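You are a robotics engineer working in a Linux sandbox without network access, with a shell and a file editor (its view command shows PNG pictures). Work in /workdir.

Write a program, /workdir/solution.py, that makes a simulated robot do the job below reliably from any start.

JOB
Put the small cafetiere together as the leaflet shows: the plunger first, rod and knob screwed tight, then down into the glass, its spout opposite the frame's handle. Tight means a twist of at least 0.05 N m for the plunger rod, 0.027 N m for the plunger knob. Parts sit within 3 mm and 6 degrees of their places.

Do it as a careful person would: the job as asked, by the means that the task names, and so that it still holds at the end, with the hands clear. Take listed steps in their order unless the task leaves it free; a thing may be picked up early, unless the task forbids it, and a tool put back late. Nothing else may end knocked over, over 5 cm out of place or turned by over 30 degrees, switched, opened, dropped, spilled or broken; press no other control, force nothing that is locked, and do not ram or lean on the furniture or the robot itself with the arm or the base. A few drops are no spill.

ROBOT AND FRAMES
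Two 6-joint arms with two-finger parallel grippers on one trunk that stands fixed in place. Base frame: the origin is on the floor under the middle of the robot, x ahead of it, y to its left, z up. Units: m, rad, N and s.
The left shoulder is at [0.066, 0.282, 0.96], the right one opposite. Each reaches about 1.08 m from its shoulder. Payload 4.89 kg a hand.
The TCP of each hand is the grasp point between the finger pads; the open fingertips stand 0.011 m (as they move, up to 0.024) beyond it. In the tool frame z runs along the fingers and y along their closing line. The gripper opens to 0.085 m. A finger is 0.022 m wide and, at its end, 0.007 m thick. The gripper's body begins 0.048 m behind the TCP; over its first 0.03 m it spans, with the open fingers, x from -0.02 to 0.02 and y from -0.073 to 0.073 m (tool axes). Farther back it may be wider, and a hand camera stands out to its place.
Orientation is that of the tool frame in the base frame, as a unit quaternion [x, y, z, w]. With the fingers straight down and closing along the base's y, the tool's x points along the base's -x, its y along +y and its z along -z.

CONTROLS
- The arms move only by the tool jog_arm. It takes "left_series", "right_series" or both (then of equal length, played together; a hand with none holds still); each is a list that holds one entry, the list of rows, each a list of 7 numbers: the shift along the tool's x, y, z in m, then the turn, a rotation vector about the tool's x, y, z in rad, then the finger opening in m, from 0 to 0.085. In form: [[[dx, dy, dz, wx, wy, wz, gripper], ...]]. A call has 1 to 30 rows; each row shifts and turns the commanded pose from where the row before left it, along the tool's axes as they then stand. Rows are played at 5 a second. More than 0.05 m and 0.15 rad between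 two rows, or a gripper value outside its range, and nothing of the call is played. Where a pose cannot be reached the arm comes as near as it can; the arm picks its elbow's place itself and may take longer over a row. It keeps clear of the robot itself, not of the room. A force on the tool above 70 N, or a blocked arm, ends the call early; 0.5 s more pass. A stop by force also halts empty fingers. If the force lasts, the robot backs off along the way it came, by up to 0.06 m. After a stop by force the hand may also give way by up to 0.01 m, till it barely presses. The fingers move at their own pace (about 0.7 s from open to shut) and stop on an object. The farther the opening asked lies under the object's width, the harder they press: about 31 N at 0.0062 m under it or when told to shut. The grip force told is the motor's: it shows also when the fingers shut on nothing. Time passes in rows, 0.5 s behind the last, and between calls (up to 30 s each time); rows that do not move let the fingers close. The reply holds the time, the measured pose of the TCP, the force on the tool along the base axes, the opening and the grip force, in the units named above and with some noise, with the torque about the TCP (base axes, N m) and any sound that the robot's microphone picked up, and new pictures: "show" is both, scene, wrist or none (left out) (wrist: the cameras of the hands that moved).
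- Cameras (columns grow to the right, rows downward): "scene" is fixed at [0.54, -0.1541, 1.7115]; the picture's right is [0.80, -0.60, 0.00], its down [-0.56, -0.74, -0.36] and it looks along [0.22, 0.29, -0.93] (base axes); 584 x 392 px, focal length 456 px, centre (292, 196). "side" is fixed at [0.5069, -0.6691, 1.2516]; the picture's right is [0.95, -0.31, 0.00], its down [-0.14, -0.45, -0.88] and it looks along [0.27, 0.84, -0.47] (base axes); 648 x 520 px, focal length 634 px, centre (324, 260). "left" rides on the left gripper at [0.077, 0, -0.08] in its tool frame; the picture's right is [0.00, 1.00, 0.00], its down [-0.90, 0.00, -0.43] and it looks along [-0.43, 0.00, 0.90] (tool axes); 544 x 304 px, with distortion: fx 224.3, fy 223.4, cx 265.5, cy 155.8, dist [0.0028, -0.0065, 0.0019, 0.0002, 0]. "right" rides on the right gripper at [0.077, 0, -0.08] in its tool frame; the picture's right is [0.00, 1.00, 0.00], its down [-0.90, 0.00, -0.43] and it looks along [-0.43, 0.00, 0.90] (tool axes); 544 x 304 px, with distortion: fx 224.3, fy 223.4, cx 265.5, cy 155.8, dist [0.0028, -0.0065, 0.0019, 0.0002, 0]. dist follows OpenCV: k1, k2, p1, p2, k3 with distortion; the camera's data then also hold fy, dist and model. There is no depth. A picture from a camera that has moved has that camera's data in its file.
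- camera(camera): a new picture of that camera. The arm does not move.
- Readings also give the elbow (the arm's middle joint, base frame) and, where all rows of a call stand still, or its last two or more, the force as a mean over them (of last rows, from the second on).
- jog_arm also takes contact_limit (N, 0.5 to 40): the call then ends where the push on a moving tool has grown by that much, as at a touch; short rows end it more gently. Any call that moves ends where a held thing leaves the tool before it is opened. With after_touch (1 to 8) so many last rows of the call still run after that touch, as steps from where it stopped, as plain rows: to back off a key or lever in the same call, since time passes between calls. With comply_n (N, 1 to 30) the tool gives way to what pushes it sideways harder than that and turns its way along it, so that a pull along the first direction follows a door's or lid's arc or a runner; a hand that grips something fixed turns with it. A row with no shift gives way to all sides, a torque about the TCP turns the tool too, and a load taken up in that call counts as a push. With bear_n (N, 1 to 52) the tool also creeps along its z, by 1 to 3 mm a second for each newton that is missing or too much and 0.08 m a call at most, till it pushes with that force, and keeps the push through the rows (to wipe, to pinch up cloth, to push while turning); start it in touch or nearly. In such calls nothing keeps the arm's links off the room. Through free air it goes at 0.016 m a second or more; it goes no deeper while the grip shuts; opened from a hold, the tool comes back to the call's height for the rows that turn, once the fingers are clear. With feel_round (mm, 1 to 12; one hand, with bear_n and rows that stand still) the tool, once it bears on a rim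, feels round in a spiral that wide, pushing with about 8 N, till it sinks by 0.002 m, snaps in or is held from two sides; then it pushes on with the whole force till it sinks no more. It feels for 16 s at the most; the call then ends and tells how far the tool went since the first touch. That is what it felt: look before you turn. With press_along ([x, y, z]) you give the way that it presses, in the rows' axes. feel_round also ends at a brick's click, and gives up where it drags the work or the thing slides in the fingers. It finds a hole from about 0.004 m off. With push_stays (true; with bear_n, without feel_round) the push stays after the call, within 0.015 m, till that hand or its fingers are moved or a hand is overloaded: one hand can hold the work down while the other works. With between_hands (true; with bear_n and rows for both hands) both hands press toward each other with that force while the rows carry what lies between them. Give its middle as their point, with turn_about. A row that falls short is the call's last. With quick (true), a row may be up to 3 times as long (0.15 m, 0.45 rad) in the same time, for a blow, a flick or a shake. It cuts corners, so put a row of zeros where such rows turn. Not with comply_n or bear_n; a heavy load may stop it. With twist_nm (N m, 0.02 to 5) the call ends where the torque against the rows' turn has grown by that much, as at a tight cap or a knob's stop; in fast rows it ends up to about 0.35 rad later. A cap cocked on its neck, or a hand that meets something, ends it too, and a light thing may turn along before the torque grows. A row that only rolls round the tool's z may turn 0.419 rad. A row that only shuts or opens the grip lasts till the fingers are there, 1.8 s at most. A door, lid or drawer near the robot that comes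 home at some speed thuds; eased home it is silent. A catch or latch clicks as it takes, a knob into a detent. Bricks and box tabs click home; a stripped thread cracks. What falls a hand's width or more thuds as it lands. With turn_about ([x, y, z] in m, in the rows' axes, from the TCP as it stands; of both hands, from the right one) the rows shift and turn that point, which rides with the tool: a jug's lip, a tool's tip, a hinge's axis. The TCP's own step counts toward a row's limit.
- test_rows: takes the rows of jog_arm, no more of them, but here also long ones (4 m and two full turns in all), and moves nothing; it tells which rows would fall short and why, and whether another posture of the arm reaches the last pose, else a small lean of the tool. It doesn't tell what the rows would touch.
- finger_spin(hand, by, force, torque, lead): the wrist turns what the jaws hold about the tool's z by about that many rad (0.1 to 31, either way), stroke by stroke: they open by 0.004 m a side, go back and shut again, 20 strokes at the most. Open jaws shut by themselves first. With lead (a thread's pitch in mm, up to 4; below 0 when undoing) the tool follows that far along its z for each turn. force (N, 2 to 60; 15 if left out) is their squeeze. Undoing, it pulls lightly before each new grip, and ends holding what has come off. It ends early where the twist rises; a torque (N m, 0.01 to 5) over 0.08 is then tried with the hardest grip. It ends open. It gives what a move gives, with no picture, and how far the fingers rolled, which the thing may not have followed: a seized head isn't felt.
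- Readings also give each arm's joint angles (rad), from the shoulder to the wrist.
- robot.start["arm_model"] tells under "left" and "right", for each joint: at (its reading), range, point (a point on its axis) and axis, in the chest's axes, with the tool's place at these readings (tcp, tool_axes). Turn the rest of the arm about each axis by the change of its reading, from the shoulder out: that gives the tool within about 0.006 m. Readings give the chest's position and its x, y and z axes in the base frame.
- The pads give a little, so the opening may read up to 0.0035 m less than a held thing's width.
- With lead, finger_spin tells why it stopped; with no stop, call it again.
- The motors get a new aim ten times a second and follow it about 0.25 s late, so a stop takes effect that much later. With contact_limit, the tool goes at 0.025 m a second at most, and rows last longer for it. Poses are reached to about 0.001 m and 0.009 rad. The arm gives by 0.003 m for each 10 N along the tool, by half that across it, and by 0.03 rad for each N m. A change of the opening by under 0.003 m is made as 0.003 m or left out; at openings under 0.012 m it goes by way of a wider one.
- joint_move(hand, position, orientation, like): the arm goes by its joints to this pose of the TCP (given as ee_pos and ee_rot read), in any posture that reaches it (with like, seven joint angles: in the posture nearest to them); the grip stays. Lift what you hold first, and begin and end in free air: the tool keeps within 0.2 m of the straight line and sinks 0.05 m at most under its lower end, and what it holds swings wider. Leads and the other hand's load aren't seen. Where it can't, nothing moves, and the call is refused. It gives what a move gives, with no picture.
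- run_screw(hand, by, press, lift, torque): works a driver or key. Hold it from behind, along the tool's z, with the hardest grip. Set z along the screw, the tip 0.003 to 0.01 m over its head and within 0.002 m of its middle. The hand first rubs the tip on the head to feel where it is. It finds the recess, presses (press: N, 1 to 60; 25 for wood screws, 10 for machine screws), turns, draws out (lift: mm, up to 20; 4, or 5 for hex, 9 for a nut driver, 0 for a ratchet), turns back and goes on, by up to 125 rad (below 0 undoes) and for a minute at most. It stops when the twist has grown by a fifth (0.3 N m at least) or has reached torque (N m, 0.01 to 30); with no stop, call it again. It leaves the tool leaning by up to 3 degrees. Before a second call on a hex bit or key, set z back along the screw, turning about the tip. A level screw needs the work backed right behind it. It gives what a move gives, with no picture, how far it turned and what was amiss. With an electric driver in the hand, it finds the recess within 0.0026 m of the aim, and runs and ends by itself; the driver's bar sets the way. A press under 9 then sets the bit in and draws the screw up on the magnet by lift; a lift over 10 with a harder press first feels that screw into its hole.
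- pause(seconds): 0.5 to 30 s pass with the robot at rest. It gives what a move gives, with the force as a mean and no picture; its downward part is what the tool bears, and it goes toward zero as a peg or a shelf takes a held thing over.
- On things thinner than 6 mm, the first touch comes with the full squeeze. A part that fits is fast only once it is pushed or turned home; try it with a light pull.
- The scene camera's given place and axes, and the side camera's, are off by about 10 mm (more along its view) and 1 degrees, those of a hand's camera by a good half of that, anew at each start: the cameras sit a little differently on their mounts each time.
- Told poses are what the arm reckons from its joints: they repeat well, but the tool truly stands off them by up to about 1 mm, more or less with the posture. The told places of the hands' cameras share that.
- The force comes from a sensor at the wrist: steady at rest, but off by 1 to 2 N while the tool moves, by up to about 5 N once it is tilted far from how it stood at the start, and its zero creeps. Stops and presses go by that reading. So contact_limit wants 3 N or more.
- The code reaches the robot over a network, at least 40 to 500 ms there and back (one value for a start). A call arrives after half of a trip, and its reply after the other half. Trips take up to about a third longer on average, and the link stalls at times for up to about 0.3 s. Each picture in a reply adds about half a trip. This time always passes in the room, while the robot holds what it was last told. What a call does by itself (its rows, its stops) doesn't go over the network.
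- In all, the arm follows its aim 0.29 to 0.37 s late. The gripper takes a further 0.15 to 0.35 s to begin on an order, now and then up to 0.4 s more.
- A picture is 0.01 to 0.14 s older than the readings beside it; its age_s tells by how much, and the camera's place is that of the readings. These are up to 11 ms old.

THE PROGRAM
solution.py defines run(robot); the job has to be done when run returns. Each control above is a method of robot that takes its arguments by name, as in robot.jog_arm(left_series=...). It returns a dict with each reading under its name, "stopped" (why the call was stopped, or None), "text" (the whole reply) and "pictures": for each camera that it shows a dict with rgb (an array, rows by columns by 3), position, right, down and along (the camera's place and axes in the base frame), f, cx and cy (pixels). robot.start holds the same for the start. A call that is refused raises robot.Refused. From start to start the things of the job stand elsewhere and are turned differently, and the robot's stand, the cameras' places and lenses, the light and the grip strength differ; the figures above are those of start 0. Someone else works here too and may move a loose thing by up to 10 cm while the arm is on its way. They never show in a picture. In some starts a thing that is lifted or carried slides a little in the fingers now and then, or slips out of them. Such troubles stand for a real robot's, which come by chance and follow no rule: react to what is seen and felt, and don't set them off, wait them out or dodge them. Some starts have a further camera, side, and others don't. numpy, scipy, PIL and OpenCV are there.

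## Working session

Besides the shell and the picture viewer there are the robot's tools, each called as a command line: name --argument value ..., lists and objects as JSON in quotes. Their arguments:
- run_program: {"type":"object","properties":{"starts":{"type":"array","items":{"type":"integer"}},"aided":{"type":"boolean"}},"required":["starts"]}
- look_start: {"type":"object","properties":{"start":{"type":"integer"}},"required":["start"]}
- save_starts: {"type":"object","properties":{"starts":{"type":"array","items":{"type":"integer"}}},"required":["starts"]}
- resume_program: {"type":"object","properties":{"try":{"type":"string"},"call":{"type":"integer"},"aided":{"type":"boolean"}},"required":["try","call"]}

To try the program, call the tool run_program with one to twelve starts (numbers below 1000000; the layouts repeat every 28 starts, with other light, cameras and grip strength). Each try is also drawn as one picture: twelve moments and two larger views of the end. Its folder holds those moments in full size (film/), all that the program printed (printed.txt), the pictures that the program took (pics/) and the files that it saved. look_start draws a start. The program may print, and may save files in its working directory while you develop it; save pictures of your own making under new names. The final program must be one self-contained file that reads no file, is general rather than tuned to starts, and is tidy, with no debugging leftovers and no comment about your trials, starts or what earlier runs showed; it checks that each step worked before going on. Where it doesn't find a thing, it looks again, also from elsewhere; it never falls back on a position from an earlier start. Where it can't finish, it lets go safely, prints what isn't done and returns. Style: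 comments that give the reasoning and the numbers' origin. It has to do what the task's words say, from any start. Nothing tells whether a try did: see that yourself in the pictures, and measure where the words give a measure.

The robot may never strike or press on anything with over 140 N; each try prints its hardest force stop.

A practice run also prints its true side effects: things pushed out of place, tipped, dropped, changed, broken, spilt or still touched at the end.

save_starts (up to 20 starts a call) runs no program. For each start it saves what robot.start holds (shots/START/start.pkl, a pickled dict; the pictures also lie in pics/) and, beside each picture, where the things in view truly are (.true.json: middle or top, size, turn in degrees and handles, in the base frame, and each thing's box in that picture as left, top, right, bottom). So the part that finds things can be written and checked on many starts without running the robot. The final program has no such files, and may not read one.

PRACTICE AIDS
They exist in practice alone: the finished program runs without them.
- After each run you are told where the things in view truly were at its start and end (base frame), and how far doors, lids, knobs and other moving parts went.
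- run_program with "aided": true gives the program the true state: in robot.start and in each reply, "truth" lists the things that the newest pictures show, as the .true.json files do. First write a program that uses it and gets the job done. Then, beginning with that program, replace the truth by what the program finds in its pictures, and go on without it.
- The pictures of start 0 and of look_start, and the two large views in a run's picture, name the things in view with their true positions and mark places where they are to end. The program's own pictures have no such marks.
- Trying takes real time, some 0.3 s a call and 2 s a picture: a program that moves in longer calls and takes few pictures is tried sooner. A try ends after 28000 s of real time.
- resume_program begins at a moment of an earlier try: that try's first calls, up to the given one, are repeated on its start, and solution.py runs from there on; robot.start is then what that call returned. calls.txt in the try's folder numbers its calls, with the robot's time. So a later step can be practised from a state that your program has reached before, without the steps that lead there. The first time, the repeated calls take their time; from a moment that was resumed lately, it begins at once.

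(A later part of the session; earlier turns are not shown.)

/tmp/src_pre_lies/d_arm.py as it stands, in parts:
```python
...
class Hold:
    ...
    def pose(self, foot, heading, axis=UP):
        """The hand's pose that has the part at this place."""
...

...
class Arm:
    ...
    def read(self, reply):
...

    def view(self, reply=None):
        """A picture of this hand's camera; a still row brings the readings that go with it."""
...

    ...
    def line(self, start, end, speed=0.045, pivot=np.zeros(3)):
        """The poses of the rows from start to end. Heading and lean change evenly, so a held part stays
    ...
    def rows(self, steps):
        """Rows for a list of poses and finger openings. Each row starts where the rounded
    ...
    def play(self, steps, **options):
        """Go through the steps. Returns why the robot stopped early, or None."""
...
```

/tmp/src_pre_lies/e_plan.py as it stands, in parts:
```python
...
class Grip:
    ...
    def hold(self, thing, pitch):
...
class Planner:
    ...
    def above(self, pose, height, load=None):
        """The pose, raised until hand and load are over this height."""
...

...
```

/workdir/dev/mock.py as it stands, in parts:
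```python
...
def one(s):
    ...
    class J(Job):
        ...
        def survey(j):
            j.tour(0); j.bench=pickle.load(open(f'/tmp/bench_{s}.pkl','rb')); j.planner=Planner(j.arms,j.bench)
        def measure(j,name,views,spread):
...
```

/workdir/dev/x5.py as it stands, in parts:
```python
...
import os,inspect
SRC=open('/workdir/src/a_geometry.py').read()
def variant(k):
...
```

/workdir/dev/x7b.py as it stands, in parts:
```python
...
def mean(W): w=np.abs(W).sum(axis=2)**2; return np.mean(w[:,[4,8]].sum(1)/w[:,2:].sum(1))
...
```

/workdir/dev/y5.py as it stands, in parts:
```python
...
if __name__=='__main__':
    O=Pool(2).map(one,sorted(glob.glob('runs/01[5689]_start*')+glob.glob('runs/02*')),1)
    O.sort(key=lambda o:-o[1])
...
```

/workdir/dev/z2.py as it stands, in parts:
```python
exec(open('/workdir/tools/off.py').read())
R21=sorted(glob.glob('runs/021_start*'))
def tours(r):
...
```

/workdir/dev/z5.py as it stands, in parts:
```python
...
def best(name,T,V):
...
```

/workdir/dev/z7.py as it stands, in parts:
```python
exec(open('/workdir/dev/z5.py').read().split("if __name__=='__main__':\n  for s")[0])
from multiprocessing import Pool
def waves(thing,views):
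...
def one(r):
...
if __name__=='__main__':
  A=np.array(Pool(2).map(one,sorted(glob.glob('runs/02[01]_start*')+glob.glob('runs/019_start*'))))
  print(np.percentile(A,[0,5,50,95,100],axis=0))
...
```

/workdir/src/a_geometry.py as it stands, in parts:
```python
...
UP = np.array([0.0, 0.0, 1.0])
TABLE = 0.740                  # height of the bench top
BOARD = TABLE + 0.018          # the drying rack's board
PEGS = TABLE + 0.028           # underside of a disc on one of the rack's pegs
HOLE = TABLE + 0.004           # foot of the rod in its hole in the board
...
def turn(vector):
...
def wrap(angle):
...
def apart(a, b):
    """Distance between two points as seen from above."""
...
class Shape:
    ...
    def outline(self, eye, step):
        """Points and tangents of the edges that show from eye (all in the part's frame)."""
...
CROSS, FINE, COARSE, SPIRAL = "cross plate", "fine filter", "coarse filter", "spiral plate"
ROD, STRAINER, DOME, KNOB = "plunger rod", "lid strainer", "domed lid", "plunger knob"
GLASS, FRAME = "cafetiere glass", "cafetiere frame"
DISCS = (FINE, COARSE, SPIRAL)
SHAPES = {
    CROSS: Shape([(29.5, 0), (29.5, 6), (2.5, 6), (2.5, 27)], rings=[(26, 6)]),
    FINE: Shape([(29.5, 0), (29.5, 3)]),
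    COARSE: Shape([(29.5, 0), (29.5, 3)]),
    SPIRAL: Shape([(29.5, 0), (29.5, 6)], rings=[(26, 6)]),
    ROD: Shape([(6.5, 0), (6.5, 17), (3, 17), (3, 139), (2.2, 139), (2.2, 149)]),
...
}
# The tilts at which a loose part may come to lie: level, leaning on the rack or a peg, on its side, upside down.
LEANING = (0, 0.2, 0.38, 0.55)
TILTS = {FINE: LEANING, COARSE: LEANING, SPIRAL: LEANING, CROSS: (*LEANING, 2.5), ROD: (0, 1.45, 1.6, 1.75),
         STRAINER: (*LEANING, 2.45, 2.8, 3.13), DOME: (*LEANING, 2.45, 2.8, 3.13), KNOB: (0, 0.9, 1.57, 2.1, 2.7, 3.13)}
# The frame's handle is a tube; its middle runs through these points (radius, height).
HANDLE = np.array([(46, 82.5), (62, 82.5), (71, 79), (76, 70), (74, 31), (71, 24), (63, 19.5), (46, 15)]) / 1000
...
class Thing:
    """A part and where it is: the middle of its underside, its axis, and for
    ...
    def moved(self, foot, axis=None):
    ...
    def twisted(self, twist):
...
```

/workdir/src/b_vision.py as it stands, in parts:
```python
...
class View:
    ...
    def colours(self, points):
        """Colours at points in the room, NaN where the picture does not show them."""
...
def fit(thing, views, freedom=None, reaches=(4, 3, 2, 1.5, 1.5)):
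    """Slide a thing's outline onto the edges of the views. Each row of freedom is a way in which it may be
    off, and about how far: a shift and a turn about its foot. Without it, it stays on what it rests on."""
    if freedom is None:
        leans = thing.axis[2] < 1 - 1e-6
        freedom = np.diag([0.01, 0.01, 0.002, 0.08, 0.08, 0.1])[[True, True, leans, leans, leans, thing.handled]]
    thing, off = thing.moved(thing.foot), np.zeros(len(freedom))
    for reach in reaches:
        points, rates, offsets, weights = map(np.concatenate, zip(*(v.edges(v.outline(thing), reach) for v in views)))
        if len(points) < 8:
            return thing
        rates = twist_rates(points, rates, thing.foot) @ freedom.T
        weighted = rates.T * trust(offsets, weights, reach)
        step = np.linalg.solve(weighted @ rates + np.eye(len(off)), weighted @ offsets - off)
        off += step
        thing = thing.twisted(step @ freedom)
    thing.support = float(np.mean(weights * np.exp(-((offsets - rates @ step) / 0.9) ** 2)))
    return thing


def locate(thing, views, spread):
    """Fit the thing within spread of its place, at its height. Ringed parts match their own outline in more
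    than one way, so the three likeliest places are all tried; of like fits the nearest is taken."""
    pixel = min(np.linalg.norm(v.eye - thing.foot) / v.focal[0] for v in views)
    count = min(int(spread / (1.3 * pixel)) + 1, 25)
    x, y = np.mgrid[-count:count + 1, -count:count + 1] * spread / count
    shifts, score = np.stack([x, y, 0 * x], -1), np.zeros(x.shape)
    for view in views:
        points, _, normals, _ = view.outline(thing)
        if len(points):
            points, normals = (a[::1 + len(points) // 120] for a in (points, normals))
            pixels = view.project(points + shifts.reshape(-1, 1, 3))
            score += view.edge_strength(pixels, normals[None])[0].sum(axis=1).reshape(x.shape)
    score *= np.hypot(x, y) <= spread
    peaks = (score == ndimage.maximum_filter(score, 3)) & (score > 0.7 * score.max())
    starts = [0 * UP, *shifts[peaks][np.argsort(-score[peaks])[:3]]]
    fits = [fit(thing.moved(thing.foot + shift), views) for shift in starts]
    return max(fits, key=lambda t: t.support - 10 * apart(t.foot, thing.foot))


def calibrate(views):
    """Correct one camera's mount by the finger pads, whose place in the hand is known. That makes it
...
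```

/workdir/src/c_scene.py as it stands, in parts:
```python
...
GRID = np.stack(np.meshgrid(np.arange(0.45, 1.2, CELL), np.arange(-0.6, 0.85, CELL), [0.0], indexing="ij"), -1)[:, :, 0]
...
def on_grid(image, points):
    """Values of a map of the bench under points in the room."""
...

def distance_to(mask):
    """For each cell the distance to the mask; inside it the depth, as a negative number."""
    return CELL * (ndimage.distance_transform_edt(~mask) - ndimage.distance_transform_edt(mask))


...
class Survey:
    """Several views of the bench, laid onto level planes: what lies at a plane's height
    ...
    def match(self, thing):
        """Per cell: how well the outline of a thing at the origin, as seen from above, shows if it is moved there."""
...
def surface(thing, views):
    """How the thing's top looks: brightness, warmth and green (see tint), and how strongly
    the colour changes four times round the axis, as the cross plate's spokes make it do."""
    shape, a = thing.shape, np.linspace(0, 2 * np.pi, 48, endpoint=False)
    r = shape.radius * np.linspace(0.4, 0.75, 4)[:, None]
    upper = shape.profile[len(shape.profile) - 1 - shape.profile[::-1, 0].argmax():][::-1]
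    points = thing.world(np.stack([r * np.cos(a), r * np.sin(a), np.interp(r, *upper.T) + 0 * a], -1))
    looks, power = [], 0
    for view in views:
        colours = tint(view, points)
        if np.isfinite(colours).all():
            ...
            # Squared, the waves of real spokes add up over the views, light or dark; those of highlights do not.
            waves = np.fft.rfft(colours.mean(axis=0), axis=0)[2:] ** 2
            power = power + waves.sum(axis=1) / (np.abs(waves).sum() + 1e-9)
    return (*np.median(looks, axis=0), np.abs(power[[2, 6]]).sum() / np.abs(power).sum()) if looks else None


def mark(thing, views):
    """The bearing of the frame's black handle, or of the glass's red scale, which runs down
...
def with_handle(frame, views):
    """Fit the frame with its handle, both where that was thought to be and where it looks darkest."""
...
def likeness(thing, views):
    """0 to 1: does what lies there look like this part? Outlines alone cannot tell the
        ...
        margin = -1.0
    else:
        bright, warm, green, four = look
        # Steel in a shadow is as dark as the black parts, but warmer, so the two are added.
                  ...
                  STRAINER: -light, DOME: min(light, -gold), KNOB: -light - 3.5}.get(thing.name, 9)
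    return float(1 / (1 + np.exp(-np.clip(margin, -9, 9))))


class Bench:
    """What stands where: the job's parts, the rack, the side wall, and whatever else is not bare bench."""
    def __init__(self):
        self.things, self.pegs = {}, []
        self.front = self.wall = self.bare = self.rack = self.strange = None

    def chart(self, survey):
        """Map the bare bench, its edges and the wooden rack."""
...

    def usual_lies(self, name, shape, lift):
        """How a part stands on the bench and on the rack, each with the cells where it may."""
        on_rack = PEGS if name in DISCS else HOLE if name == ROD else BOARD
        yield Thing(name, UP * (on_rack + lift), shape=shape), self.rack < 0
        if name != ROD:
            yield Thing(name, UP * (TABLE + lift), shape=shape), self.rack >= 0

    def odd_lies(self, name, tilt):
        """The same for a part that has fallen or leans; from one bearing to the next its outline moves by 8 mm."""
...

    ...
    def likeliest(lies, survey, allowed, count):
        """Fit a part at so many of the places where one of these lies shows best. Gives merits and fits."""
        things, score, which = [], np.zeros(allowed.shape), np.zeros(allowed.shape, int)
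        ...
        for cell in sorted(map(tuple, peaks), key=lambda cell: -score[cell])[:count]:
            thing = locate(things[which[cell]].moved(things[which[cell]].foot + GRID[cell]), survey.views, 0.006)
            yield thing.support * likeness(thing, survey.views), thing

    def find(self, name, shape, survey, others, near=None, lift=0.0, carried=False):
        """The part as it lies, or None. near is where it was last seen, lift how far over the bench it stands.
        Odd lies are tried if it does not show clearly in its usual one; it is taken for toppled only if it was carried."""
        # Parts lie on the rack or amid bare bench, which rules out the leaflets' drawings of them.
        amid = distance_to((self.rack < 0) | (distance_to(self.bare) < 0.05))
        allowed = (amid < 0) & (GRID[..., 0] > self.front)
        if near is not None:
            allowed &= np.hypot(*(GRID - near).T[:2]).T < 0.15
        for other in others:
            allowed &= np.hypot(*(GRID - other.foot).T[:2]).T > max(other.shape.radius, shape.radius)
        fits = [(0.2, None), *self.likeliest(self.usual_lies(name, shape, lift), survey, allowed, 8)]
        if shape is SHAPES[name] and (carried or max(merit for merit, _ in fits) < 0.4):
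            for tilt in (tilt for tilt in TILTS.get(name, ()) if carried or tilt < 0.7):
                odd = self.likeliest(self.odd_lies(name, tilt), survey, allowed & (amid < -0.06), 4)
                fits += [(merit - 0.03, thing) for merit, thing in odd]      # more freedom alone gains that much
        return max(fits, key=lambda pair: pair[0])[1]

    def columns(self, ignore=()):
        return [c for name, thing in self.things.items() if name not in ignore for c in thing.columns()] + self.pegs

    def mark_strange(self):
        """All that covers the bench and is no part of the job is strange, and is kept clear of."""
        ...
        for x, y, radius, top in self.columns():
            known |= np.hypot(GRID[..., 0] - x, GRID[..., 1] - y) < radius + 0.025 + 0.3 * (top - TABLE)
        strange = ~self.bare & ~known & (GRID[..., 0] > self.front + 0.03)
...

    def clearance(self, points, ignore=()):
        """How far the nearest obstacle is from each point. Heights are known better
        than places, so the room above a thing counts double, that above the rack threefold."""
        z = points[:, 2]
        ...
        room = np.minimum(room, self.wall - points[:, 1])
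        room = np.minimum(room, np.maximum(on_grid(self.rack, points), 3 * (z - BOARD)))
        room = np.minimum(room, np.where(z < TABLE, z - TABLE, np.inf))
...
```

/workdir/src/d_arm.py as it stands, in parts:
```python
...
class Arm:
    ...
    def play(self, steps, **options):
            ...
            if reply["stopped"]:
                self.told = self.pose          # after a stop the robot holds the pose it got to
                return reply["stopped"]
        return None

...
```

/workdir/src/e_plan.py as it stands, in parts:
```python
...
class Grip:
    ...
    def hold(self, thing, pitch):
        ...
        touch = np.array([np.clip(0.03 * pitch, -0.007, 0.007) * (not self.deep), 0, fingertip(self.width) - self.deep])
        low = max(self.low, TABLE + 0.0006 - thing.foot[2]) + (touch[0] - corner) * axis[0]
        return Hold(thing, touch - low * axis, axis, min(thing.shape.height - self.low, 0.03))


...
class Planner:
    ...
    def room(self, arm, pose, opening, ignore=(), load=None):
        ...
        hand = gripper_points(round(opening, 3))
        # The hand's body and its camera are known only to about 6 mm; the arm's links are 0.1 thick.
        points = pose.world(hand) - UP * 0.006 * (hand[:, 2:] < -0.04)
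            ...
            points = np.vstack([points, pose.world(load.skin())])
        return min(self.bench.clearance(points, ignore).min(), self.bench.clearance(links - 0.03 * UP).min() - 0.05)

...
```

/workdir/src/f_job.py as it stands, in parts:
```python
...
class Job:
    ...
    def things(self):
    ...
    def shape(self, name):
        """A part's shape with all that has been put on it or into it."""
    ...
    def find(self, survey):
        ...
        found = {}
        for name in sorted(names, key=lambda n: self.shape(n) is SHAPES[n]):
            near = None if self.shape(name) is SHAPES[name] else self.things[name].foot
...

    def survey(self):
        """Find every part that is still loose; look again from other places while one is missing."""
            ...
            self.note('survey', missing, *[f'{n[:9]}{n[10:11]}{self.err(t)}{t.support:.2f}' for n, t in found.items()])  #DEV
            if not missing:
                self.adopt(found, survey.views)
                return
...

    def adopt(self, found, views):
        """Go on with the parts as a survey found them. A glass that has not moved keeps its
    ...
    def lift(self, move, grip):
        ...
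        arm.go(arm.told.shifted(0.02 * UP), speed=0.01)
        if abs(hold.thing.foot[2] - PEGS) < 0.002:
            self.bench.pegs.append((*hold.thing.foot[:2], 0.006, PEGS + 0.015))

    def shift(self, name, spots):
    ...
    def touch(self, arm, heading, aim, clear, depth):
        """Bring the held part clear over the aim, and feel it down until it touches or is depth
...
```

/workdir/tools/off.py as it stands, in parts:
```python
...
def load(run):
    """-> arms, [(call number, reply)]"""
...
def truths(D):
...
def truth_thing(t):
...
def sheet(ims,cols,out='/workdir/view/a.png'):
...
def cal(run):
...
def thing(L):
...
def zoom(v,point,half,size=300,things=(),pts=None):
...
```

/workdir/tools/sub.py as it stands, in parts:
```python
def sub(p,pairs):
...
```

```bash
cd /workdir; cat > /tmp/p4.py <<'E'
exec(open('/workdir/tools/sub.py').read())
sub('/workdir/src/c_scene.py',[
('''(see tint), and how strongly
    the colour changes four times round the axis, as the cross plate's spokes make it do."""''',
'''(see tint), and how strongly the colour changes
    four and six times round the axis, as the spokes of cross plate and spiral plate make it do."""'''),
("    return (*np.median(looks, axis=0), np.abs(power[[2, 6]]).sum() / np.abs(power).sum()) if looks else None\n",
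 "    return (*np.median(looks, axis=0), *(np.abs(power[[n, 2 * n]]).sum() / np.abs(power[2:]).sum() for n in (4, 6))) if looks else None\n"),
("            waves = np.fft.rfft(colours.mean(axis=0), axis=0)[2:] ** 2\n            power = power + waves.sum(axis=1) / (np.abs(waves).sum() + 1e-9)\n",
 "            waves = np.fft.rfft(colours.mean(axis=0), axis=0) ** 2\n            power = power + waves.sum(axis=1) / (np.abs(waves[2:]).sum() + 1e-9)\n"),
(("        bright, warm, green, four = look","    return float(1 / (1"),
'''        bright, warm, green, four, six = look
        # Steel in a shadow is as dark as the black parts, but warmer, so the two are added.
        light, gold = (bright + warm + 0.18) / 0.06, (green - 0.12) / 0.03
        cross, steel = (four - 0.28) / 0.04, max(light, (six - 0.32) / 0.04)
        margin = {CROSS: min(cross, -gold), FINE: gold, COARSE: -steel - (cross > 0), SPIRAL: min(steel, -gold, -cross),
                  STRAINER: -light, DOME: min(light, -gold), KNOB: -light - 3.5}.get(thing.name, 9)
'''),
('''Gives merits and fits."""''','''"""'''),
("one of these lies shows best. ","one of these lies shows best."),
('''            thing = locate(things[which[cell]].moved(things[which[cell]].foot + GRID[cell]), survey.views, 0.006)
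            yield thing.support * likeness(thing, survey.views), thing
''','''            thing = things[which[cell]]
            yield locate(thing.moved(thing.foot + GRID[cell]), survey.views, 0.006)
'''),
(("        for other in others:\n            allowed &=","    def columns(self, ignore"),
'''        for other in others:                   # a fallen disc may lie half over another
            room = max(other.shape.radius, shape.radius) / (2 if carried else 1)
            allowed &= np.hypot(*(GRID - other.foot).T[:2]).T > room
        fits = [(0.2, None), *((t.support * likeness(t, survey.views), t)
                               for t in self.likeliest(self.usual_lies(name, shape, lift), survey, allowed, 8))]
        if shape is SHAPES[name] and (carried or max(merit for merit, _ in fits) < 0.4):
            for tilt in (tilt for tilt in TILTS.get(name, ()) if carried or tilt < 0.7):
                # A leaning part has other lights and shadows, and its freedom alone gains it about 0.03.
                fits += [(t.support * likeness(t, survey.views) ** (0.3 if carried else 1) - 0.03, t)
                         for t in self.likeliest(self.odd_lies(name, tilt), survey, allowed & (amid < -0.06), 4)]
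        return max(fits, key=lambda pair: pair[0])[1]

'''),
])
E
python /tmp/p4.py; (OMP_NUM_THREADS=1 timeout 1500 python dev/z3.py > /tmp/z3.txt 2>&1 &) ; sleep 575; cat /tmp/z3.txt
```

```text
114 !!plunger rd e[-116.   87.    1.] 86/100 s0.33 l1.0 37s | domed lid  0/0 s0.62 l1.0 19s | plunger ko  0/0 s0.74 l1.0 4s | fine filtr  7/4 s0.64 l1.0 10s | lid straie  0/0 s0.54 l1.0 18s | spiral plt  0/0 s0.60 l1.0 10s | cross plae  143/143 s0.50 l0.4 12s
115 plunger rd  92/92 s0.34 l1.0 38s | domed lid  0/0 s0.52 l1.0 19s | plunger ko  0/0 s0.61 l0.9 4s | fine filtr  24/23 s0.71 l0.9 11s | lid straie  0/0 s0.45 l1.0 19s | !!spiral plt e[-0. -2. -3.] 21/26 s0.38 l0.4 10s | cross plae  0/0 s0.51 l1.0 11s
119 !!plunger rd e[  0.  -0. -13.] 0/0 s0.40 l1.0 36s | domed lid  164/165 s0.72 l1.0 19s | fine filtr  22/22 s0.61 l1.0 10s | lid straie  0/0 s0.54 l1.0 18s | spiral plt  22/22 s0.58 l1.0 10s | cross plae  0/0 s0.51 l1.0 10s
118 !!plunger rd e[ -0.  -1. -13.] 0/0 s0.29 l1.0 38s | domed lid  0/0 s0.52 l1.0 20s | plunger ko  0/0 s0.63 l1.0 5s | fine filtr  21/18 s0.51 l0.9 10s | lid straie  0/0 s0.32 l1.0 17s | spiral plt  0/0 s0.42 l1.0 11s | cross plae  0/0 s0.39 l1.0 11s
120 plunger rd  0/0 s0.49 l1.0 34s | domed lid  0/0 s0.53 l1.0 16s | fine filtr  22/19 s0.58 l1.0 9s | lid straie  0/0 s0.52 l1.0 16s | !!spiral plt e[  1.   0. -10.] 0/20 s0.36 l1.0 9s | cross plae  0/0 s0.55 l1.0 10s
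122 !!plunger rd e[-98. 143. -87.] 89/0 s0.30 l1.0 36s | domed lid  20/19 s0.44 l1.0 16s | !!plunger ko e[ 1.  1. -1.] 94/89 s0.69 l1.0 4s | fine filtr  22/23 s0.63 l1.0 10s | lid straie  0/0 s0.49 l1.0 15s | spiral plt  0/0 s0.50 l1.0 10s | cross plae  0/0 s0.51 l1.0 11s
123 !!plunger rd e[  0.  -0. -13.] 0/0 s0.40 l1.0 35s | domed lid  0/0 s0.57 l1.0 18s | !!plunger ko e[  46. -533.    3.] 86/89 s0.61 l0.8 4s | fine filtr  9/7 s0.60 l1.0 9s | lid straie  0/0 s0.34 l1.0 16s | spiral plt  0/0 s0.39 l1.0 10s | cross plae  0/0 s0.42 l1.0 10s
124 !!plunger rd e[ -1.   1. -13.] 0/0 s0.36 l1.0 34s | domed lid  0/0 s0.58 l1.0 17s | !!plunger ko e[-2.  0. -1.] 0/180 s0.64 l1.0 4s | fine filtr  21/20 s0.47 l0.9 10s | lid straie  0/0 s0.46 l1.0 17s | spiral plt NONE/31 | cross plae  0/0 s0.51 l1.0 10s
127 !!plunger rd e[ -0.  -1. -13.] 0/0 s0.33 l1.0 34s | domed lid  141/141 s0.43 l1.0 16s | plunger ko  0/0 s0.69 l1.0 4s | fine filtr  21/23 s0.52 l1.0 9s | lid straie  0/0 s0.44 l1.0 16s | spiral plt NONE/23 | cross plae  0/0 s0.50 l1.0 10s
131 !!plunger rd e[  0.  -1. -13.] 0/0 s0.42 l1.0 34s | domed lid  0/0 s0.55 l1.0 17s | !!plunger ko e[ 1.  0. -1.] 54/0 s0.71 l1.0 4s | !!fine filtr e[ 0. -0. -4.] 0/7 s0.42 l1.0 9s | lid straie  0/0 s0.43 l1.0 16s | spiral plt  32/32 s0.39 l0.8 9s | cross plae  0/0 s0.60 l1.0 10s
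```

```bash
cd /workdir; for r in 018 019 020; do python tools/moved.py $r 2>&1 | cut -c1-200 | head -14; done; cat > dev/z8.py <<'E'
exec(open('/workdir/dev/z2.py').read().split("if __name__")[0])
for s,k,name in [(120,2,SPIRAL),(127,2,SPIRAL),(115,2,SPIRAL),(123,0,KNOB)]:
    arms,D,o=tours(f'runs/021_start{s}'); n,V,T=o[k]; S=Survey(V); B=Bench(); B.chart(S); c=np.array(T[name]['centre']); print(s,name,T[name]['tilt'],'rack',on_grid(B.rack,c).round(3),'bare',on_grid(distance_to(B.bare),c).round(3),'amid',on_grid(distance_to((B.rack < 0) | (distance_to(B.bare) < 0.05)),c).round(3),B.front)
    near=np.hypot(*(GRID-c).T[:2]).T<0.015; rows=[]
    for tilt in TILTS[name][:4]:
        for t,cells in B.odd_lies(name,tilt):
            m=S.match(t)*(cells&near); cell=np.unravel_index(m.argmax(),m.shape)
            if m.max()>0: rows.append((m.max(),tilt,t.moved(t.foot+GRID[cell])))
    for m,tilt,t in sorted(rows,key=lambda r:-r[0])[:7]:
        f=locate(t,V,.006); print('   ',round(m,3),tilt,round(np.degrees(np.arctan2(t.axis[1],t.axis[0]))),round(t.bottom,3),'->',round(f.support,2),round(np.degrees(np.arccos(min(1,f.axis[2])))),round(np.degrees(np.arctan2(f.axis[1],f.axis[0]))),((f.foot+f.axis*f.shape.height/2-c)*1e3).round(),round(likeness(f,V),2))
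E
OMP_NUM_THREADS=1 python dev/z8.py
```

```text
018_start28 []
018_start29 ["cross plate 19-21 d=[-23.0, -61.0, 0.0] during ['cross plate']"]
018_start32 []
018_start33 []
018_start37 []
018_start41 []
018_start42 []
018_start45 []
018_start46 ["cafetiere frame 137-162 d=[30.0, 40.0, 0.0] during ['plunger rod']"]
018_start48 []
018_start49 []
018_start52 []
019_start58 []
019_start59 ["lid strainer 263-265 d=[12.0, 28.0, 0.0] during ['lid strainer']"]
019_start63 []
019_start64 []
019_start66 ["cross plate 7-9 d=[-53.0, -47.0, 0.0] during ['cross plate']"]
019_start67 ["cross plate 7-9 d=[-62.0, 47.0, 0.0] during ['cross plate']"]
019_start68 []
019_start71 []
019_start72 []
019_start75 ["domed lid 221-223 d=[-6.0, -90.0, 0.0] during ['domed lid']"]
019_start78 []
019_start79 []
020_start101 []
020_start104 []
020_start105 []
020_start108 []
020_start109 []
020_start110 []
020_start85 []
020_start86 []
020_start88 []
020_start89 ["cross plate 7-9 d=[-54.0, -72.0, 0.0] during ['cross plate']"]
020_start97 []
020_start98 []
120 spiral plate 20 rack 0.025 bare 0.033 amid -0.026 0.5925000000000001
    0.571 0.38 -160 0.74 -> 0.5 18 -168 [1. 0. 1.] 0.99
    0.553 0.2 -144 0.74 -> 0.47 14 -155 [ 1. -0. -4.] 0.99
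    0.534 0.38 160 0.74 -> 0.49 20 168 [1. 0. 1.] 0.99
    0.534 0.2 144 0.74 -> 0.44 13 161 [ 1. -0. -4.] 0.99
    0.514 0.38 -120 0.74 -> 0.43 19 -129 [ 1. -0. -0.] 0.99
    0.51 0.2 -72 0.74 -> 0.38 8 -91 [ 1.  0. -4.] 0.99
    0.498 0.2 0 0.74 -> 0.35 7 -2 [ 1. -0. -4.] 0.99
127 spiral plate 23 rack 0.02 bare 0.031 amid -0.022 0.6400000000000001
    0.424 0.38 -160 0.74 -> 0.28 22 -166 [-1.  1. -0.] 0.99
    0.412 0.38 160 0.74 -> 0.22 21 162 [ 0.  2. -1.] 0.99
    0.363 0.55 -166 0.74 -> 0.27 30 -166 [-1.  0.  3.] 0.91
    0.351 0.55 166 0.74 -> 0.27 31 165 [-1. -0.  4.] 0.99
    0.344 0.38 120 0.74 -> 0.21 22 121 [ 1.  2. -1.] 0.64
    0.334 0.38 -120 0.74 -> 0.21 21 -125 [ 1. -0. -1.] 0.95
    0.328 0.2 -144 0.74 -> 0.22 14 -150 [ 0.  1. -5.] 0.99
115 spiral plate 26 rack 0.015 bare 0.03 amid -0.195 0.5900000000000001
    0.518 0.38 120 0.74 -> 0.38 21 114 [-0. -2. -3.] 0.38
    0.516 0.38 80 0.74 -> 0.4 21 84 [-1. -2. -2.] 0.44
    0.489 0.55 83 0.74 -> 0.39 31 84 [-1.  0.  2.] 0.19
    0.474 0.55 111 0.74 -> 0.35 31 110 [-1. -0.  1.] 0.23
    0.451 0.2 72 0.74 -> 0.3 12 73 [ 0.  0. -7.] 0.33
    0.441 0.2 144 0.74 -> 0.31 12 128 [ 0. -0. -7.] 0.32
    0.433 0.38 40 0.74 -> 0.32 21 48 [-2. -2. -2.] 0.39
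123 plunger knob 89 rack 0.123 bare 0.015 amid -0.13 0.5925000000000001
    0.638 0.9 -90 0.74 -> 0.54 53 -89 [-0. -2.  1.] 0.98
    0.635 0.9 -135 0.74 -> 0.54 49 -135 [-1. -2.  1.] 1.0
    0.635 0.9 45 0.74 -> 0.54 51 43 [-0. -1.  1.] 1.0
    0.634 0.9 90 0.74 -> 0.49 52 90 [-0. -1.  2.] 1.0
    0.632 0.9 -45 0.74 -> 0.54 49 -46 [-0. -2.  1.] 0.93
    0.629 0.9 135 0.74 -> 0.58 50 134 [-1. -1.  2.] 1.0
    0.628 0.9 0 0.74 -> 0.51 52 0 [ 0. -1.  2.] 0.93
```

```bash
cd /workdir; cat > dev/z9.py <<'E'
exec(open('/workdir/dev/z2.py').read().split("if __name__")[0])
def show(f,c): return f"{f.support:.2f}/{np.degrees(np.arccos(min(1,f.axis[2]))):.0f}/{np.degrees(np.arctan2(f.axis[1],f.axis[0])):.0f}/{(f.foot+f.axis*f.shape.height/2-c)[2]*1e3:.0f}"
for s,k,name,tilt,b in [(120,2,SPIRAL,.38,-160),(127,2,SPIRAL,.38,160),(115,2,SPIRAL,.38,120),(131,1,FINE,.2,0),(122,0,DOME,.2,30)]:
    arms,D,o=tours(f'runs/021_start{s}'); n,V,T=o[k]; c=np.array(T[name]['centre']); ax=turn(UP*np.radians(b))@(np.sin(tilt),0,np.cos(tilt))
    t=Thing(name,c-ax*SHAPES[name].height/2-0.002*UP,ax); print(s,name,T[name]['tilt'])
    f=t; out=[]
    for i in range(6): f=fit(f,V); out.append(show(f,c))
    print('   ',*out)
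    f=t; out=[]
    for i in range(6): f=fit(f,V,np.diag([.01,.01,.01,.3,.3,0])[:5],(3,3,3,2,1.5)); out.append(show(f,c))
    print('   ',*out)
E
OMP_NUM_THREADS=1 python dev/z9.py
```

```text
120 spiral plate 20
    0.50/21/-169/-2 0.54/20/-179/-1 0.55/20/179/-0 0.55/20/179/-0 0.55/20/179/-0 0.55/20/179/-0
    0.51/21/-170/-2 0.54/20/-180/-1 0.55/20/179/-0 0.55/20/179/-0 0.55/20/179/-0 0.55/20/179/-0
127 spiral plate 23
    0.26/23/165/-2 0.27/23/166/-2 0.27/23/167/-2 0.27/22/167/-2 0.27/22/167/-2 0.27/22/167/-2
    0.27/23/165/-2 0.27/23/166/-2 0.27/23/167/-2 0.27/23/167/-2 0.27/23/167/-2 0.27/22/167/-2
115 spiral plate 26
    0.38/22/112/-2 0.40/22/110/-2 0.40/23/109/-2 0.40/23/108/-1 0.43/24/103/-1 0.45/25/99/-1
    0.39/22/112/-2 0.40/22/110/-2 0.40/23/109/-2 0.41/23/107/-1 0.44/24/101/-1 0.46/25/98/-0
131 fine filter 7
    0.53/7/-40/-1 0.61/7/-70/-2 0.60/7/-73/-2 0.60/7/-73/-2 0.60/7/-73/-2 0.60/7/-73/-2
    0.54/7/-41/-1 0.60/7/-70/-2 0.60/7/-73/-2 0.60/7/-73/-2 0.60/7/-73/-2 0.60/7/-73/-2
122 domed lid 19
    0.16/11/29/-1 0.18/10/21/-1 0.22/7/4/-1 0.22/7/-8/-1 0.23/7/-12/-1 0.23/7/-17/-1
    0.16/10/29/-1 0.20/9/17/-1 0.22/7/-5/-1 0.23/7/-11/-1 0.23/7/-15/-1 0.23/7/-19/-1
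```

```bash
cd /workdir; cat > /tmp/p5.py <<'E'
exec(open('/workdir/tools/sub.py').read())
sub('/workdir/src/a_geometry.py',[
(("# The tilts at which","# The frame's handle is a tube"),
"""# The tilts at which a loose part may come to lie: level, or leaning on the rack or a peg.
TILTS = dict.fromkeys((*DISCS, CROSS, STRAINER, DOME), (0, 0.2, 0.38, 0.55))
"""),
])
sub('/workdir/src/b_vision.py',[
("    return max(fits, key=lambda t: t.support - 10 * apart(t.foot, thing.foot))\n",
'''    best = max(fits, key=lambda t: t.support - 10 * apart(t.foot, thing.foot))
    for _ in range(3 * (best.lean > 0.001 and best.support > 0.15)):       # sliding alone is slow to find a tilt
        twists = 0.08 * np.r_[[np.zeros(6)], np.eye(6)[3:5], -np.eye(6)[3:5]]
        best = max((fit(best.twisted(twist), views) for twist in twists), key=lambda t: t.support)
    return best
'''),
("        leans = thing.axis[2] < 1 - 1e-6\n","        leans = thing.lean > 0.001\n"),
])
sub('/workdir/src/c_scene.py',[
("        self.front = self.wall = self.bare = self.rack = self.strange = None\n",
 "        self.front = self.wall = self.bare = self.rack = self.strange = None\n        self.hole = None                   # where the rod stood, once it has been taken from there\n"),
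(("    def usual_lies(","    def odd_lies"),
'''    def usual_lies(self, name, shape, lift):
        """How a part stands on the bench and on the rack, each with the cells where it may."""
        heights = np.where(self.rack < 0, PEGS if name in DISCS else BOARD, TABLE)
        if name == ROD:
            heights[self.rack < 0 if self.hole is None else spread_from(self.hole) < 0.006] = HOLE
        return [(Thing(name, UP * (z + lift), shape=shape), heights == z) for z in np.unique(heights)]

'''),
(("    def find(self, name","    def columns(self, ignore"),
'''    def find(self, name, shape, survey, others, near=None, lift=0.0, carried=False):
        """The part as it lies, or None. near is where it was last seen, lift how far over the bench it stands.
        Odd lies are tried if it was being carried, or does not show clearly in its usual one."""
        # Parts lie on the rack or amid bare bench, which rules out the leaflets' drawings of them.
        allowed = (self.rack < 0) | ((distance_to(self.bare) < 0.05) & (GRID[..., 0] > self.front))
        if near is not None:
            allowed &= spread_from(near) < 0.15
        for other in others:                   # a fallen disc may lie half over another
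            allowed &= spread_from(other.foot) > max(other.shape.radius, shape.radius) / (2 if carried else 1)
        fits = [(0.2, None), *((t.support * likeness(t, survey.views), t)
                               for t in self.likeliest(self.usual_lies(name, shape, lift), survey, allowed, 8))]
        if shape is SHAPES[name] and (carried or max(merit for merit, _ in fits) < 0.4):
            for tilt in TILTS.get(name, ()):
                # A fallen part has other lights and shadows; its freedom alone gains a fit about 0.03.
                fits += [(t.support * likeness(t, survey.views) ** (0.3 if carried else 1) - 0.03, t)
                         for t in self.likeliest(self.odd_lies(name, tilt), survey, allowed, 3) if tilt == 0 or t.lean > 0.07]
        return max(fits, key=lambda pair: pair[0])[1]

'''),
("def distance_to(mask):",'''def spread_from(point):
    """For each cell the distance to the point, as seen from above."""
    return np.hypot(GRID[..., 0] - point[0], GRID[..., 1] - point[1])


def distance_to(mask):'''),
("np.hypot(GRID[..., 0] - x, GRID[..., 1] - y) < radius","spread_from((x, y)) < radius"),
("so the room above a thing counts double, that above the rack threefold.","so the room above a thing counts double, that above the rack fivefold."),
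("3 * (z - BOARD)","5 * (z - BOARD)"),
])
import re
for f in ('c_scene',):
    p=f'/workdir/src/{f}.py'; s=open(p).read().replace('spread_from','distance_from'); open(p,'w').write(s)
sub('/workdir/src/e_plan.py',[
("        low = max(self.low, TABLE + 0.0006 - thing.foot[2]) + (touch[0] - corner) * axis[0]\n",
 "        # The fingertips stay just over what the part lies on, also on its downhill side.\n"
 "        ground = (BOARD + 0.001 if thing.bottom > BOARD - 0.004 else TABLE + 0.0006) + 0.012 * thing.lean\n"
 "        low = max(self.low, ground - thing.foot[2]) + (touch[0] - corner) * axis[0]\n"),
("the arm's links are 0.1 thick.","the arm's links are 0.12 thick."),
("self.bench.clearance(links - 0.03 * UP).min() - 0.05)","self.bench.clearance(links - 0.04 * UP).min() - 0.06)"),
])
sub('/workdir/src/f_job.py',[
("        if abs(hold.thing.foot[2] - PEGS) < 0.002:\n            self.bench.pegs.append((*hold.thing.foot[:2], 0.006, PEGS + 0.015))\n",
 "        if (foot := hold.thing.foot)[2] == PEGS:       # the peg is a post with a thin pin on it\n            self.bench.pegs += [(*foot[:2], 0.0125, PEGS), (*foot[:2], 0.004, PEGS + 0.015)]\n        elif foot[2] == HOLE:\n            self.bench.hole = foot\n"),
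("        for name in sorted(names, key=lambda n: self.shape(n) is SHAPES[n]):","        for name in sorted(names, key=lambda n: (self.shape(n) is SHAPES[n]) + 2 * (n == self.unsure)):"),
("            if not missing:\n                self.adopt(found, survey.views)",
 "            # One that is not in hand may lie hidden under a fallen one; it is looked for again in its turn.\n"
 "            if not missing or nudge == -0.08 and self.unsure not in missing and all(name in self.things for name in missing):\n"
 "                self.adopt({name: self.things[name] for name in missing} | found, survey.views)"),
])
sub('/workdir/src/d_arm.py',[
("        self.told = self.pose\n        if stopped or np.linalg.norm(self.pose.tcp - last.tcp) > 0.012:\n",
 "        self.told = self.pose\n        if not stopped and np.linalg.norm(self.pose.tcp - last.tcp) > 0.012:       # it may still be on its way\n"
 "            stopped = self.play([self.gap] * 3)\n            self.told = self.pose\n        if stopped or np.linalg.norm(self.pose.tcp - last.tcp) > 0.012:\n"),
])
E
python /tmp/p5.py; W=200 tools/lg.sh 021 124 100 105
```

```text
[100 t177] r n1 p[0.8765, -0.1269, 0.7902] F[0.0, 0.3, -0.4] Tz-0.01 op0.0697 
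[100 t177] trouble spiral plate the fingers shut to 0.0547 m at the spiral plate, which is 0.0588 m wide
[101 t179] l n1 p[0.4298, 0.3302, 1.0806] F[-0.5, -0.2, 0.1] Tz-0.03 op0.0853 
[102 t180] r n1 p[0.8765, -0.1269, 0.7902] F[0.0, 0.0, -0.5] Tz-0.01 op0.0853 
[102 t180] take cross plate left pitch -0.0 [0. 0.]
[103 t184] r n18 p[0.4283, -0.4616, 1.0667] F[0.3, 0.5, -0.6] Tz0.0 op0.0853 
[103 t184] drift [ -1.7 -1.6 -13.3] [-0.016 -0. 0.002]
[103 t184] trouble cross plate the right hand did not get where it was sent (None)
[104 t185] l n1 p[0.43, 0.3304, 1.0805] F[-0.4, -0.2, -0.4] Tz-0.03 op0.0853 
[105 t186] r n1 p[0.4283, -0.4615, 1.0667] F[0.3, 0.2, -0.4] Tz0.0 op0.0853 
```

```bash
cd /workdir; W=200 tools/lg.sh 021 124 94 100; cat > /tmp/p6.py <<'E'
exec(open('/workdir/tools/sub.py').read())
sub('/workdir/src/d_arm.py',[
("> 0.012:       # it may still be on its way\n            stopped = self.play([self.gap] * 3)\n",
 "> 0.012:       # gently make up for a short move\n            stopped = self.play(self.line(self.told, last) + [last], contact_limit=8)\n"),
])
E
python /tmp/p6.py
cat > dev/t5.py <<'E'
exec(open('/workdir/tools/off.py').read())
from multiprocessing import Pool
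def one(r):
    arms,D=load(r); D=D[:5]; T=truths(D); V=[]
    for h,a in arms.items():
        W=[a.view(d) for _,d in D[1:]]; calibrate(W); V+=W
    t0=time.time(); S=Survey(V); B=Bench(); B.chart(S); out=[]; found={}
    for n in (FINE,COARSE,FRAME,KNOB,STRAINER,CROSS,SPIRAL,ROD,DOME,GLASS):
        tr=truth_thing(T[n]); c=B.find(n,SHAPES[n],S,found.values())
        if c is None: out.append(f'{n[:6]} NONE'); continue
        if n==GLASS: c.bearing=mark(c,V)[0]
        if n==FRAME: c=with_handle(c,V)
        found[n]=c; e=apart(c.foot+c.axis*c.shape.height/2,tr.foot)*1e3; lean=np.degrees(np.arccos(min(1,c.axis[2]))); m=c.support*likeness(c,V)
        if e>3 or lean>.1 or T[n]['tilt']>3 or m<.3 and n not in (GLASS,FRAME) or lean<.1 and abs(c.foot[2]-tr.foot[2])>.003: out.append(f'{n} e{e:.0f} z{(c.foot[2]-tr.foot[2])*1e3:.0f} lean{lean:.0f}/{T[n]["tilt"]} m{m:.2f} s{c.support:.2f} {np.array(surface(c,V)) if m<.8*c.support else ""}')
        if n in(GLASS,FRAME) and m<.28: out.append(f'{n[10:]} m{m:.2f} clear{mark(c,V)[1]:.2f} db{np.degrees(wrap(c.bearing-np.radians(T[n]["yaw"]+180*(n==GLASS)))):.1f}')
    B.things=found; B.mark_strange(); pickle.dump(B,open('/tmp/bench_'+r.split('start')[1]+'.pkl','wb'))
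    print(r[8+5:],round(time.time()-t0),'|'.join(out),end='\n' if out else '; ',flush=True)
if __name__=='__main__': Pool(2).map(one,sys.argv[1:] or sorted(glob.glob('runs/01[5689]_start*')+glob.glob('runs/02[01]_start*')),1)
E
(OMP_NUM_THREADS=1 python dev/t5.py > /tmp/t5.txt 2>&1 &) ; sleep 560; cat /tmp/t5.txt
```

```text
[94 t168] PIC r n1 p[0.8745, -0.1249, 0.8128] F[0.1, 0.0, 0.0] Tz0.0 op0.0694 
[94 t168] look spiral plate moved [0.5 0.3 0. ] sup 0.54 share 1.0 err [-0.1 -0.2 0. ]
[95 t169] r n2 p[0.8751, -0.1259, 0.8125] F[-0.2, 0.3, -0.2] Tz0.0 op0.0694 
[96 t170] r n2 p[0.875, -0.1245, 0.8128] F[0.0, 0.0, -0.3] Tz0.02 op0.0694 
[97 t172] {CL: 7} r n6 p[0.8744, -0.125, 0.7862] F[0.7, -0.1, 0.9] Tz0.02 op0.0694 
[98 t173] r n2 p[0.8752, -0.1249, 0.7848] F[-0.3, 0.2, 3.9] Tz-0.01 op0.0697 
[99 t175] r n1 p[0.8767, -0.1276, 0.7887] F[1.2, -5.1, 10.7] Tz0.04 op0.0547 
[99 t175] drift [ 1.5 -2.7 3.9] [ 0.006 0.003 -0.008]
[100 t177] r n1 p[0.8765, -0.1269, 0.7902] F[0.0, 0.3, -0.4] Tz-0.01 op0.0697 
[100 t177] trouble spiral plate the fingers shut to 0.0547 m at the spiral plate, which is 0.0588 m wide
t1 9 ; t0 10 ; t13 10 cafetiere frame e3 z0 lean0/0 m0.39 s0.39 
t17 10 cross plate e3 z0 lean0/0 m0.41 s0.42 
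t18 10 glass m0.26 clear0.66 db-1.0
t20 22 domed lid e1 z17 lean20/21 m0.53 s0.53 
t21 23 lid strainer e1 z5 lean6/6 m0.42 s0.42 
t24 10 ; t27 19 ; t5 21 domed lid e1 z11 lean13/15 m0.46 s0.47 
t9 10 ; t6 21 ; t28 21 ; t32 10 ; t29 30 ; t33 21 domed lid e0 z10 lean18/15 m0.46 s0.47 
t37 20 glass m0.27 clear0.69 db-0.3
t42 10 ; t45 10 ; t46 18 cross plate e5 z0 lean0/0 m0.38 s0.39 
t41 47 ; t49 28 lid strainer e1 z4 lean7/6 m0.37 s0.37 
t48 40 domed lid e1 z17 lean20/21 m0.45 s0.46 
t52 10 ; t58 10 ; t59 31 ; t63 20 glass m0.27 clear0.82 db0.2
t64 10 ; t66 24 ; t68 11 ; t67 32 ; t71 23 ; t75 11 ; t78 11 ; t72 40 cafetiere frame e3 z0 lean0/0 m0.34 s0.34 |plunger rod e1 z0 lean0/0 m0.27 s0.27 |domed lid e3 z0 lean0/0 m0.36 s0.37 |glass m0.24 clear0.61 db0.7
t79 11 ; t101 11 ; t105 32 lid strainer e1 z5 lean6/6 m0.44 s0.44 
t104 35 plunger rod e2 z0 lean0/0 m0.29 s0.29 |domed lid e1 z18 lean21/21 m0.41 s0.42 
t108 10 ; t110 11 glass m0.24 clear0.70 db0.8
t109 32 ; t85 20 ; t86 23 ; t88 23 ; t89 24 domed lid e0 z10 lean14/15 m0.51 s0.51 
t98 23 ; t114 12 ; t97 54 ; t115 11 ; t119 10 ; t120 11 ; t122 10 ; t118 44 cross plate e3 z0 lean0/0 m0.37 s0.38 |cafeti NONE
```

```bash
cd /workdir; sleep 45; tail -n 3 /tmp/t5.txt | cut -c1-600; grep -h survey runs/021_start118/log.txt | head -3 | cut -c1-600; cat > dev/z10.py <<'E'
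exec(open('/workdir/tools/off.py').read())
from multiprocessing import Pool
def one(r):
    arms,D=cal(r); V=[arms[h].view(D[n]) for h in arms for n in (1,2,3,4)]; T=truths([(n,D[n]) for n in range(5)]); S=Survey(V); B=Bench(); B.chart(S); out=[]
    base=(B.rack < 0) | ((distance_to(B.bare) < 0.05) & (GRID[..., 0] > B.front))
    for n in (FRAME,GLASS,ROD,KNOB,DOME,STRAINER,CROSS,SPIRAL):
        tr=truth_thing(T[n]); allowed=base.copy()
        sc=np.max([S.match(t)*c for t,c in B.usual_lies(n,SHAPES[n],0)],axis=0)*allowed
        peaks=np.argwhere((sc == ndimage.maximum_filter(sc, 13)) & (sc > 0.02)); peaks=sorted(map(tuple,peaks),key=lambda c:-sc[c])
        rank=[i for i,c in enumerate(peaks) if apart(GRID[c],tr.foot)<0.008]
        if (not rank or rank[0]>3) and T[n]['tilt']<3: out.append(f'{n} rank {rank} bare {on_grid(distance_to(B.bare),tr.foot):.3f}')
    if out: print(r[5:],*out,flush=True)
if __name__=='__main__': Pool(2).map(one,sys.argv[1:] or sorted(glob.glob('runs/01[89]_start*')+glob.glob('runs/02[01]_start*')),1)
E
OMP_NUM_THREADS=1 python dev/z10.py
```

```text
t98 23 ; t114 12 ; t97 54 ; t115 11 ; t119 10 ; t120 11 ; t122 10 ; t118 44 cross plate e3 z0 lean0/0 m0.37 s0.38 |cafeti NONE
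t123 11 ; t127 11 glass m0.27 clear0.70 db-1.2
t124 21 ; t131 11 ; 
[4 t9 w36] survey ['cafetiere glass'] fine filtr[0.5 0.1 0. ]0.52 coarse fit[0.2 0.4 0. ]0.59 cafetieref[-0.9 -2.1  0. ]0.24 plunger ko[-1.1 -1.2  0. ]0.57 lid straie[-2.3 -1.1  0. ]0.33 cross plae[0.2 0.2 0. ]0.40 spiral plt[0.5 0.2 0. ]0.46 plunger rd[0.2 0.2 0. ]0.37 domed lid[ 0.4 -0.2  0. ]0.57
[8 t30 w91] survey ['cafetiere glass'] fine filtr[ 0.2 -0.1  0. ]0.55 coarse fit[-0.2 -0.1  0. ]0.57 cafetieref[-2.8 -1.9  0. ]0.24 plunger ko[-1.  -0.8  0. ]0.54 lid straie[-2.8 -0.8  0. ]0.33 cross plae[-0.1  0.2  0. ]0.44 spiral plt[-0.  -0.2  0. ]0.46 plunger rd[-0.3 -0.5  0. ]0.35 domed lid[ 0.2 -0.2  0. ]0.59
[12 t49 w147] survey [] fine filtr[0.2 0.2 0. ]0.53 coarse fit[0.1 0.  0. ]0.58 cafetieref[-2.8 -1.3  0. ]0.24 plunger ko[-1.4 -0.1  0. ]0.55 lid straie[-2.9 -0.4  0. ]0.32 cross plae[-0.2  0.3  0. ]0.43 spiral plt[0.4 0.3 0. ]0.40 plunger rd[-1.8 -0.5  0. ]0.35 domed lid[0.4 0.2 0. ]0.59 cafetiereg[-0.9 -1.1  0. ]0.20
018_start33 cafetiere glass rank [4] bare -0.027
018_start37 cafetiere glass rank [5] bare -0.030 plunger rod rank [6] bare 0.048
018_start42 plunger rod rank [4] bare 0.041
019_start59 cafetiere glass rank [4] bare -0.078
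019_start63 cafetiere glass rank [4] bare -0.029
019_start66 cafetiere glass rank [7] bare -0.029
020_start110 cafetiere glass rank [7] bare -0.032
020_start85 cafetiere glass rank [6] bare -0.093
020_start86 cafetiere glass rank [6] bare -0.029
020_start88 cafetiere glass rank [4] bare -0.033
021_start114 cafetiere glass rank [6] bare -0.030
021_start118 cafetiere glass rank [14] bare -0.052
021_start122 cafetiere glass rank [7] bare -0.028
```

```bash
cd /workdir; cat > dev/z11.py <<'E'
exec(open('/workdir/tools/off.py').read())
r='runs/021_start118'; arms,D=cal(r); V=[arms[h].view(D[n]) for h in arms for n in (1,2,3,4)]; T=truths([(n,D[n]) for n in range(5)]); ims=[]
for n in (GLASS,FRAME):
    t=locate(truth_thing(T[n]),V,.004); W=[v for v in V if v.outline(t)[3]>.3]; print(n,t.foot,t.support,likeness(t,V),[(round(fit(t,[v]).support,2),round(v.noise,2),round(v.outline(t)[3],1)) for v in W])
    ims+=[zoom(v,t.foot+.06*UP,.085,320,[t] if i%2 else []) for i,v in enumerate(W[:4])]; ims+=[ims[0]*0]*(-len(ims)%4)
sheet(ims,4)
E
OMP_NUM_THREADS=1 python dev/z11.py
```

```text
cafetiere glass [0.68 0.5  0.74] 0.25213829166413565 0.6924644059300556 [(0.27, 1.55, np.float64(1.0)), (0.28, 1.61, np.float64(0.5))]
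cafetiere frame [0.8  0.46 0.74] 0.23540831702866813 0.9919647044116412 [(0.2, 1.55, np.float64(0.9)), (0.24, 1.61, np.float64(1.0)), (0.18, 1.61, np.float64(0.6)), (0.3, 1.56, np.float64(1.0))]
```

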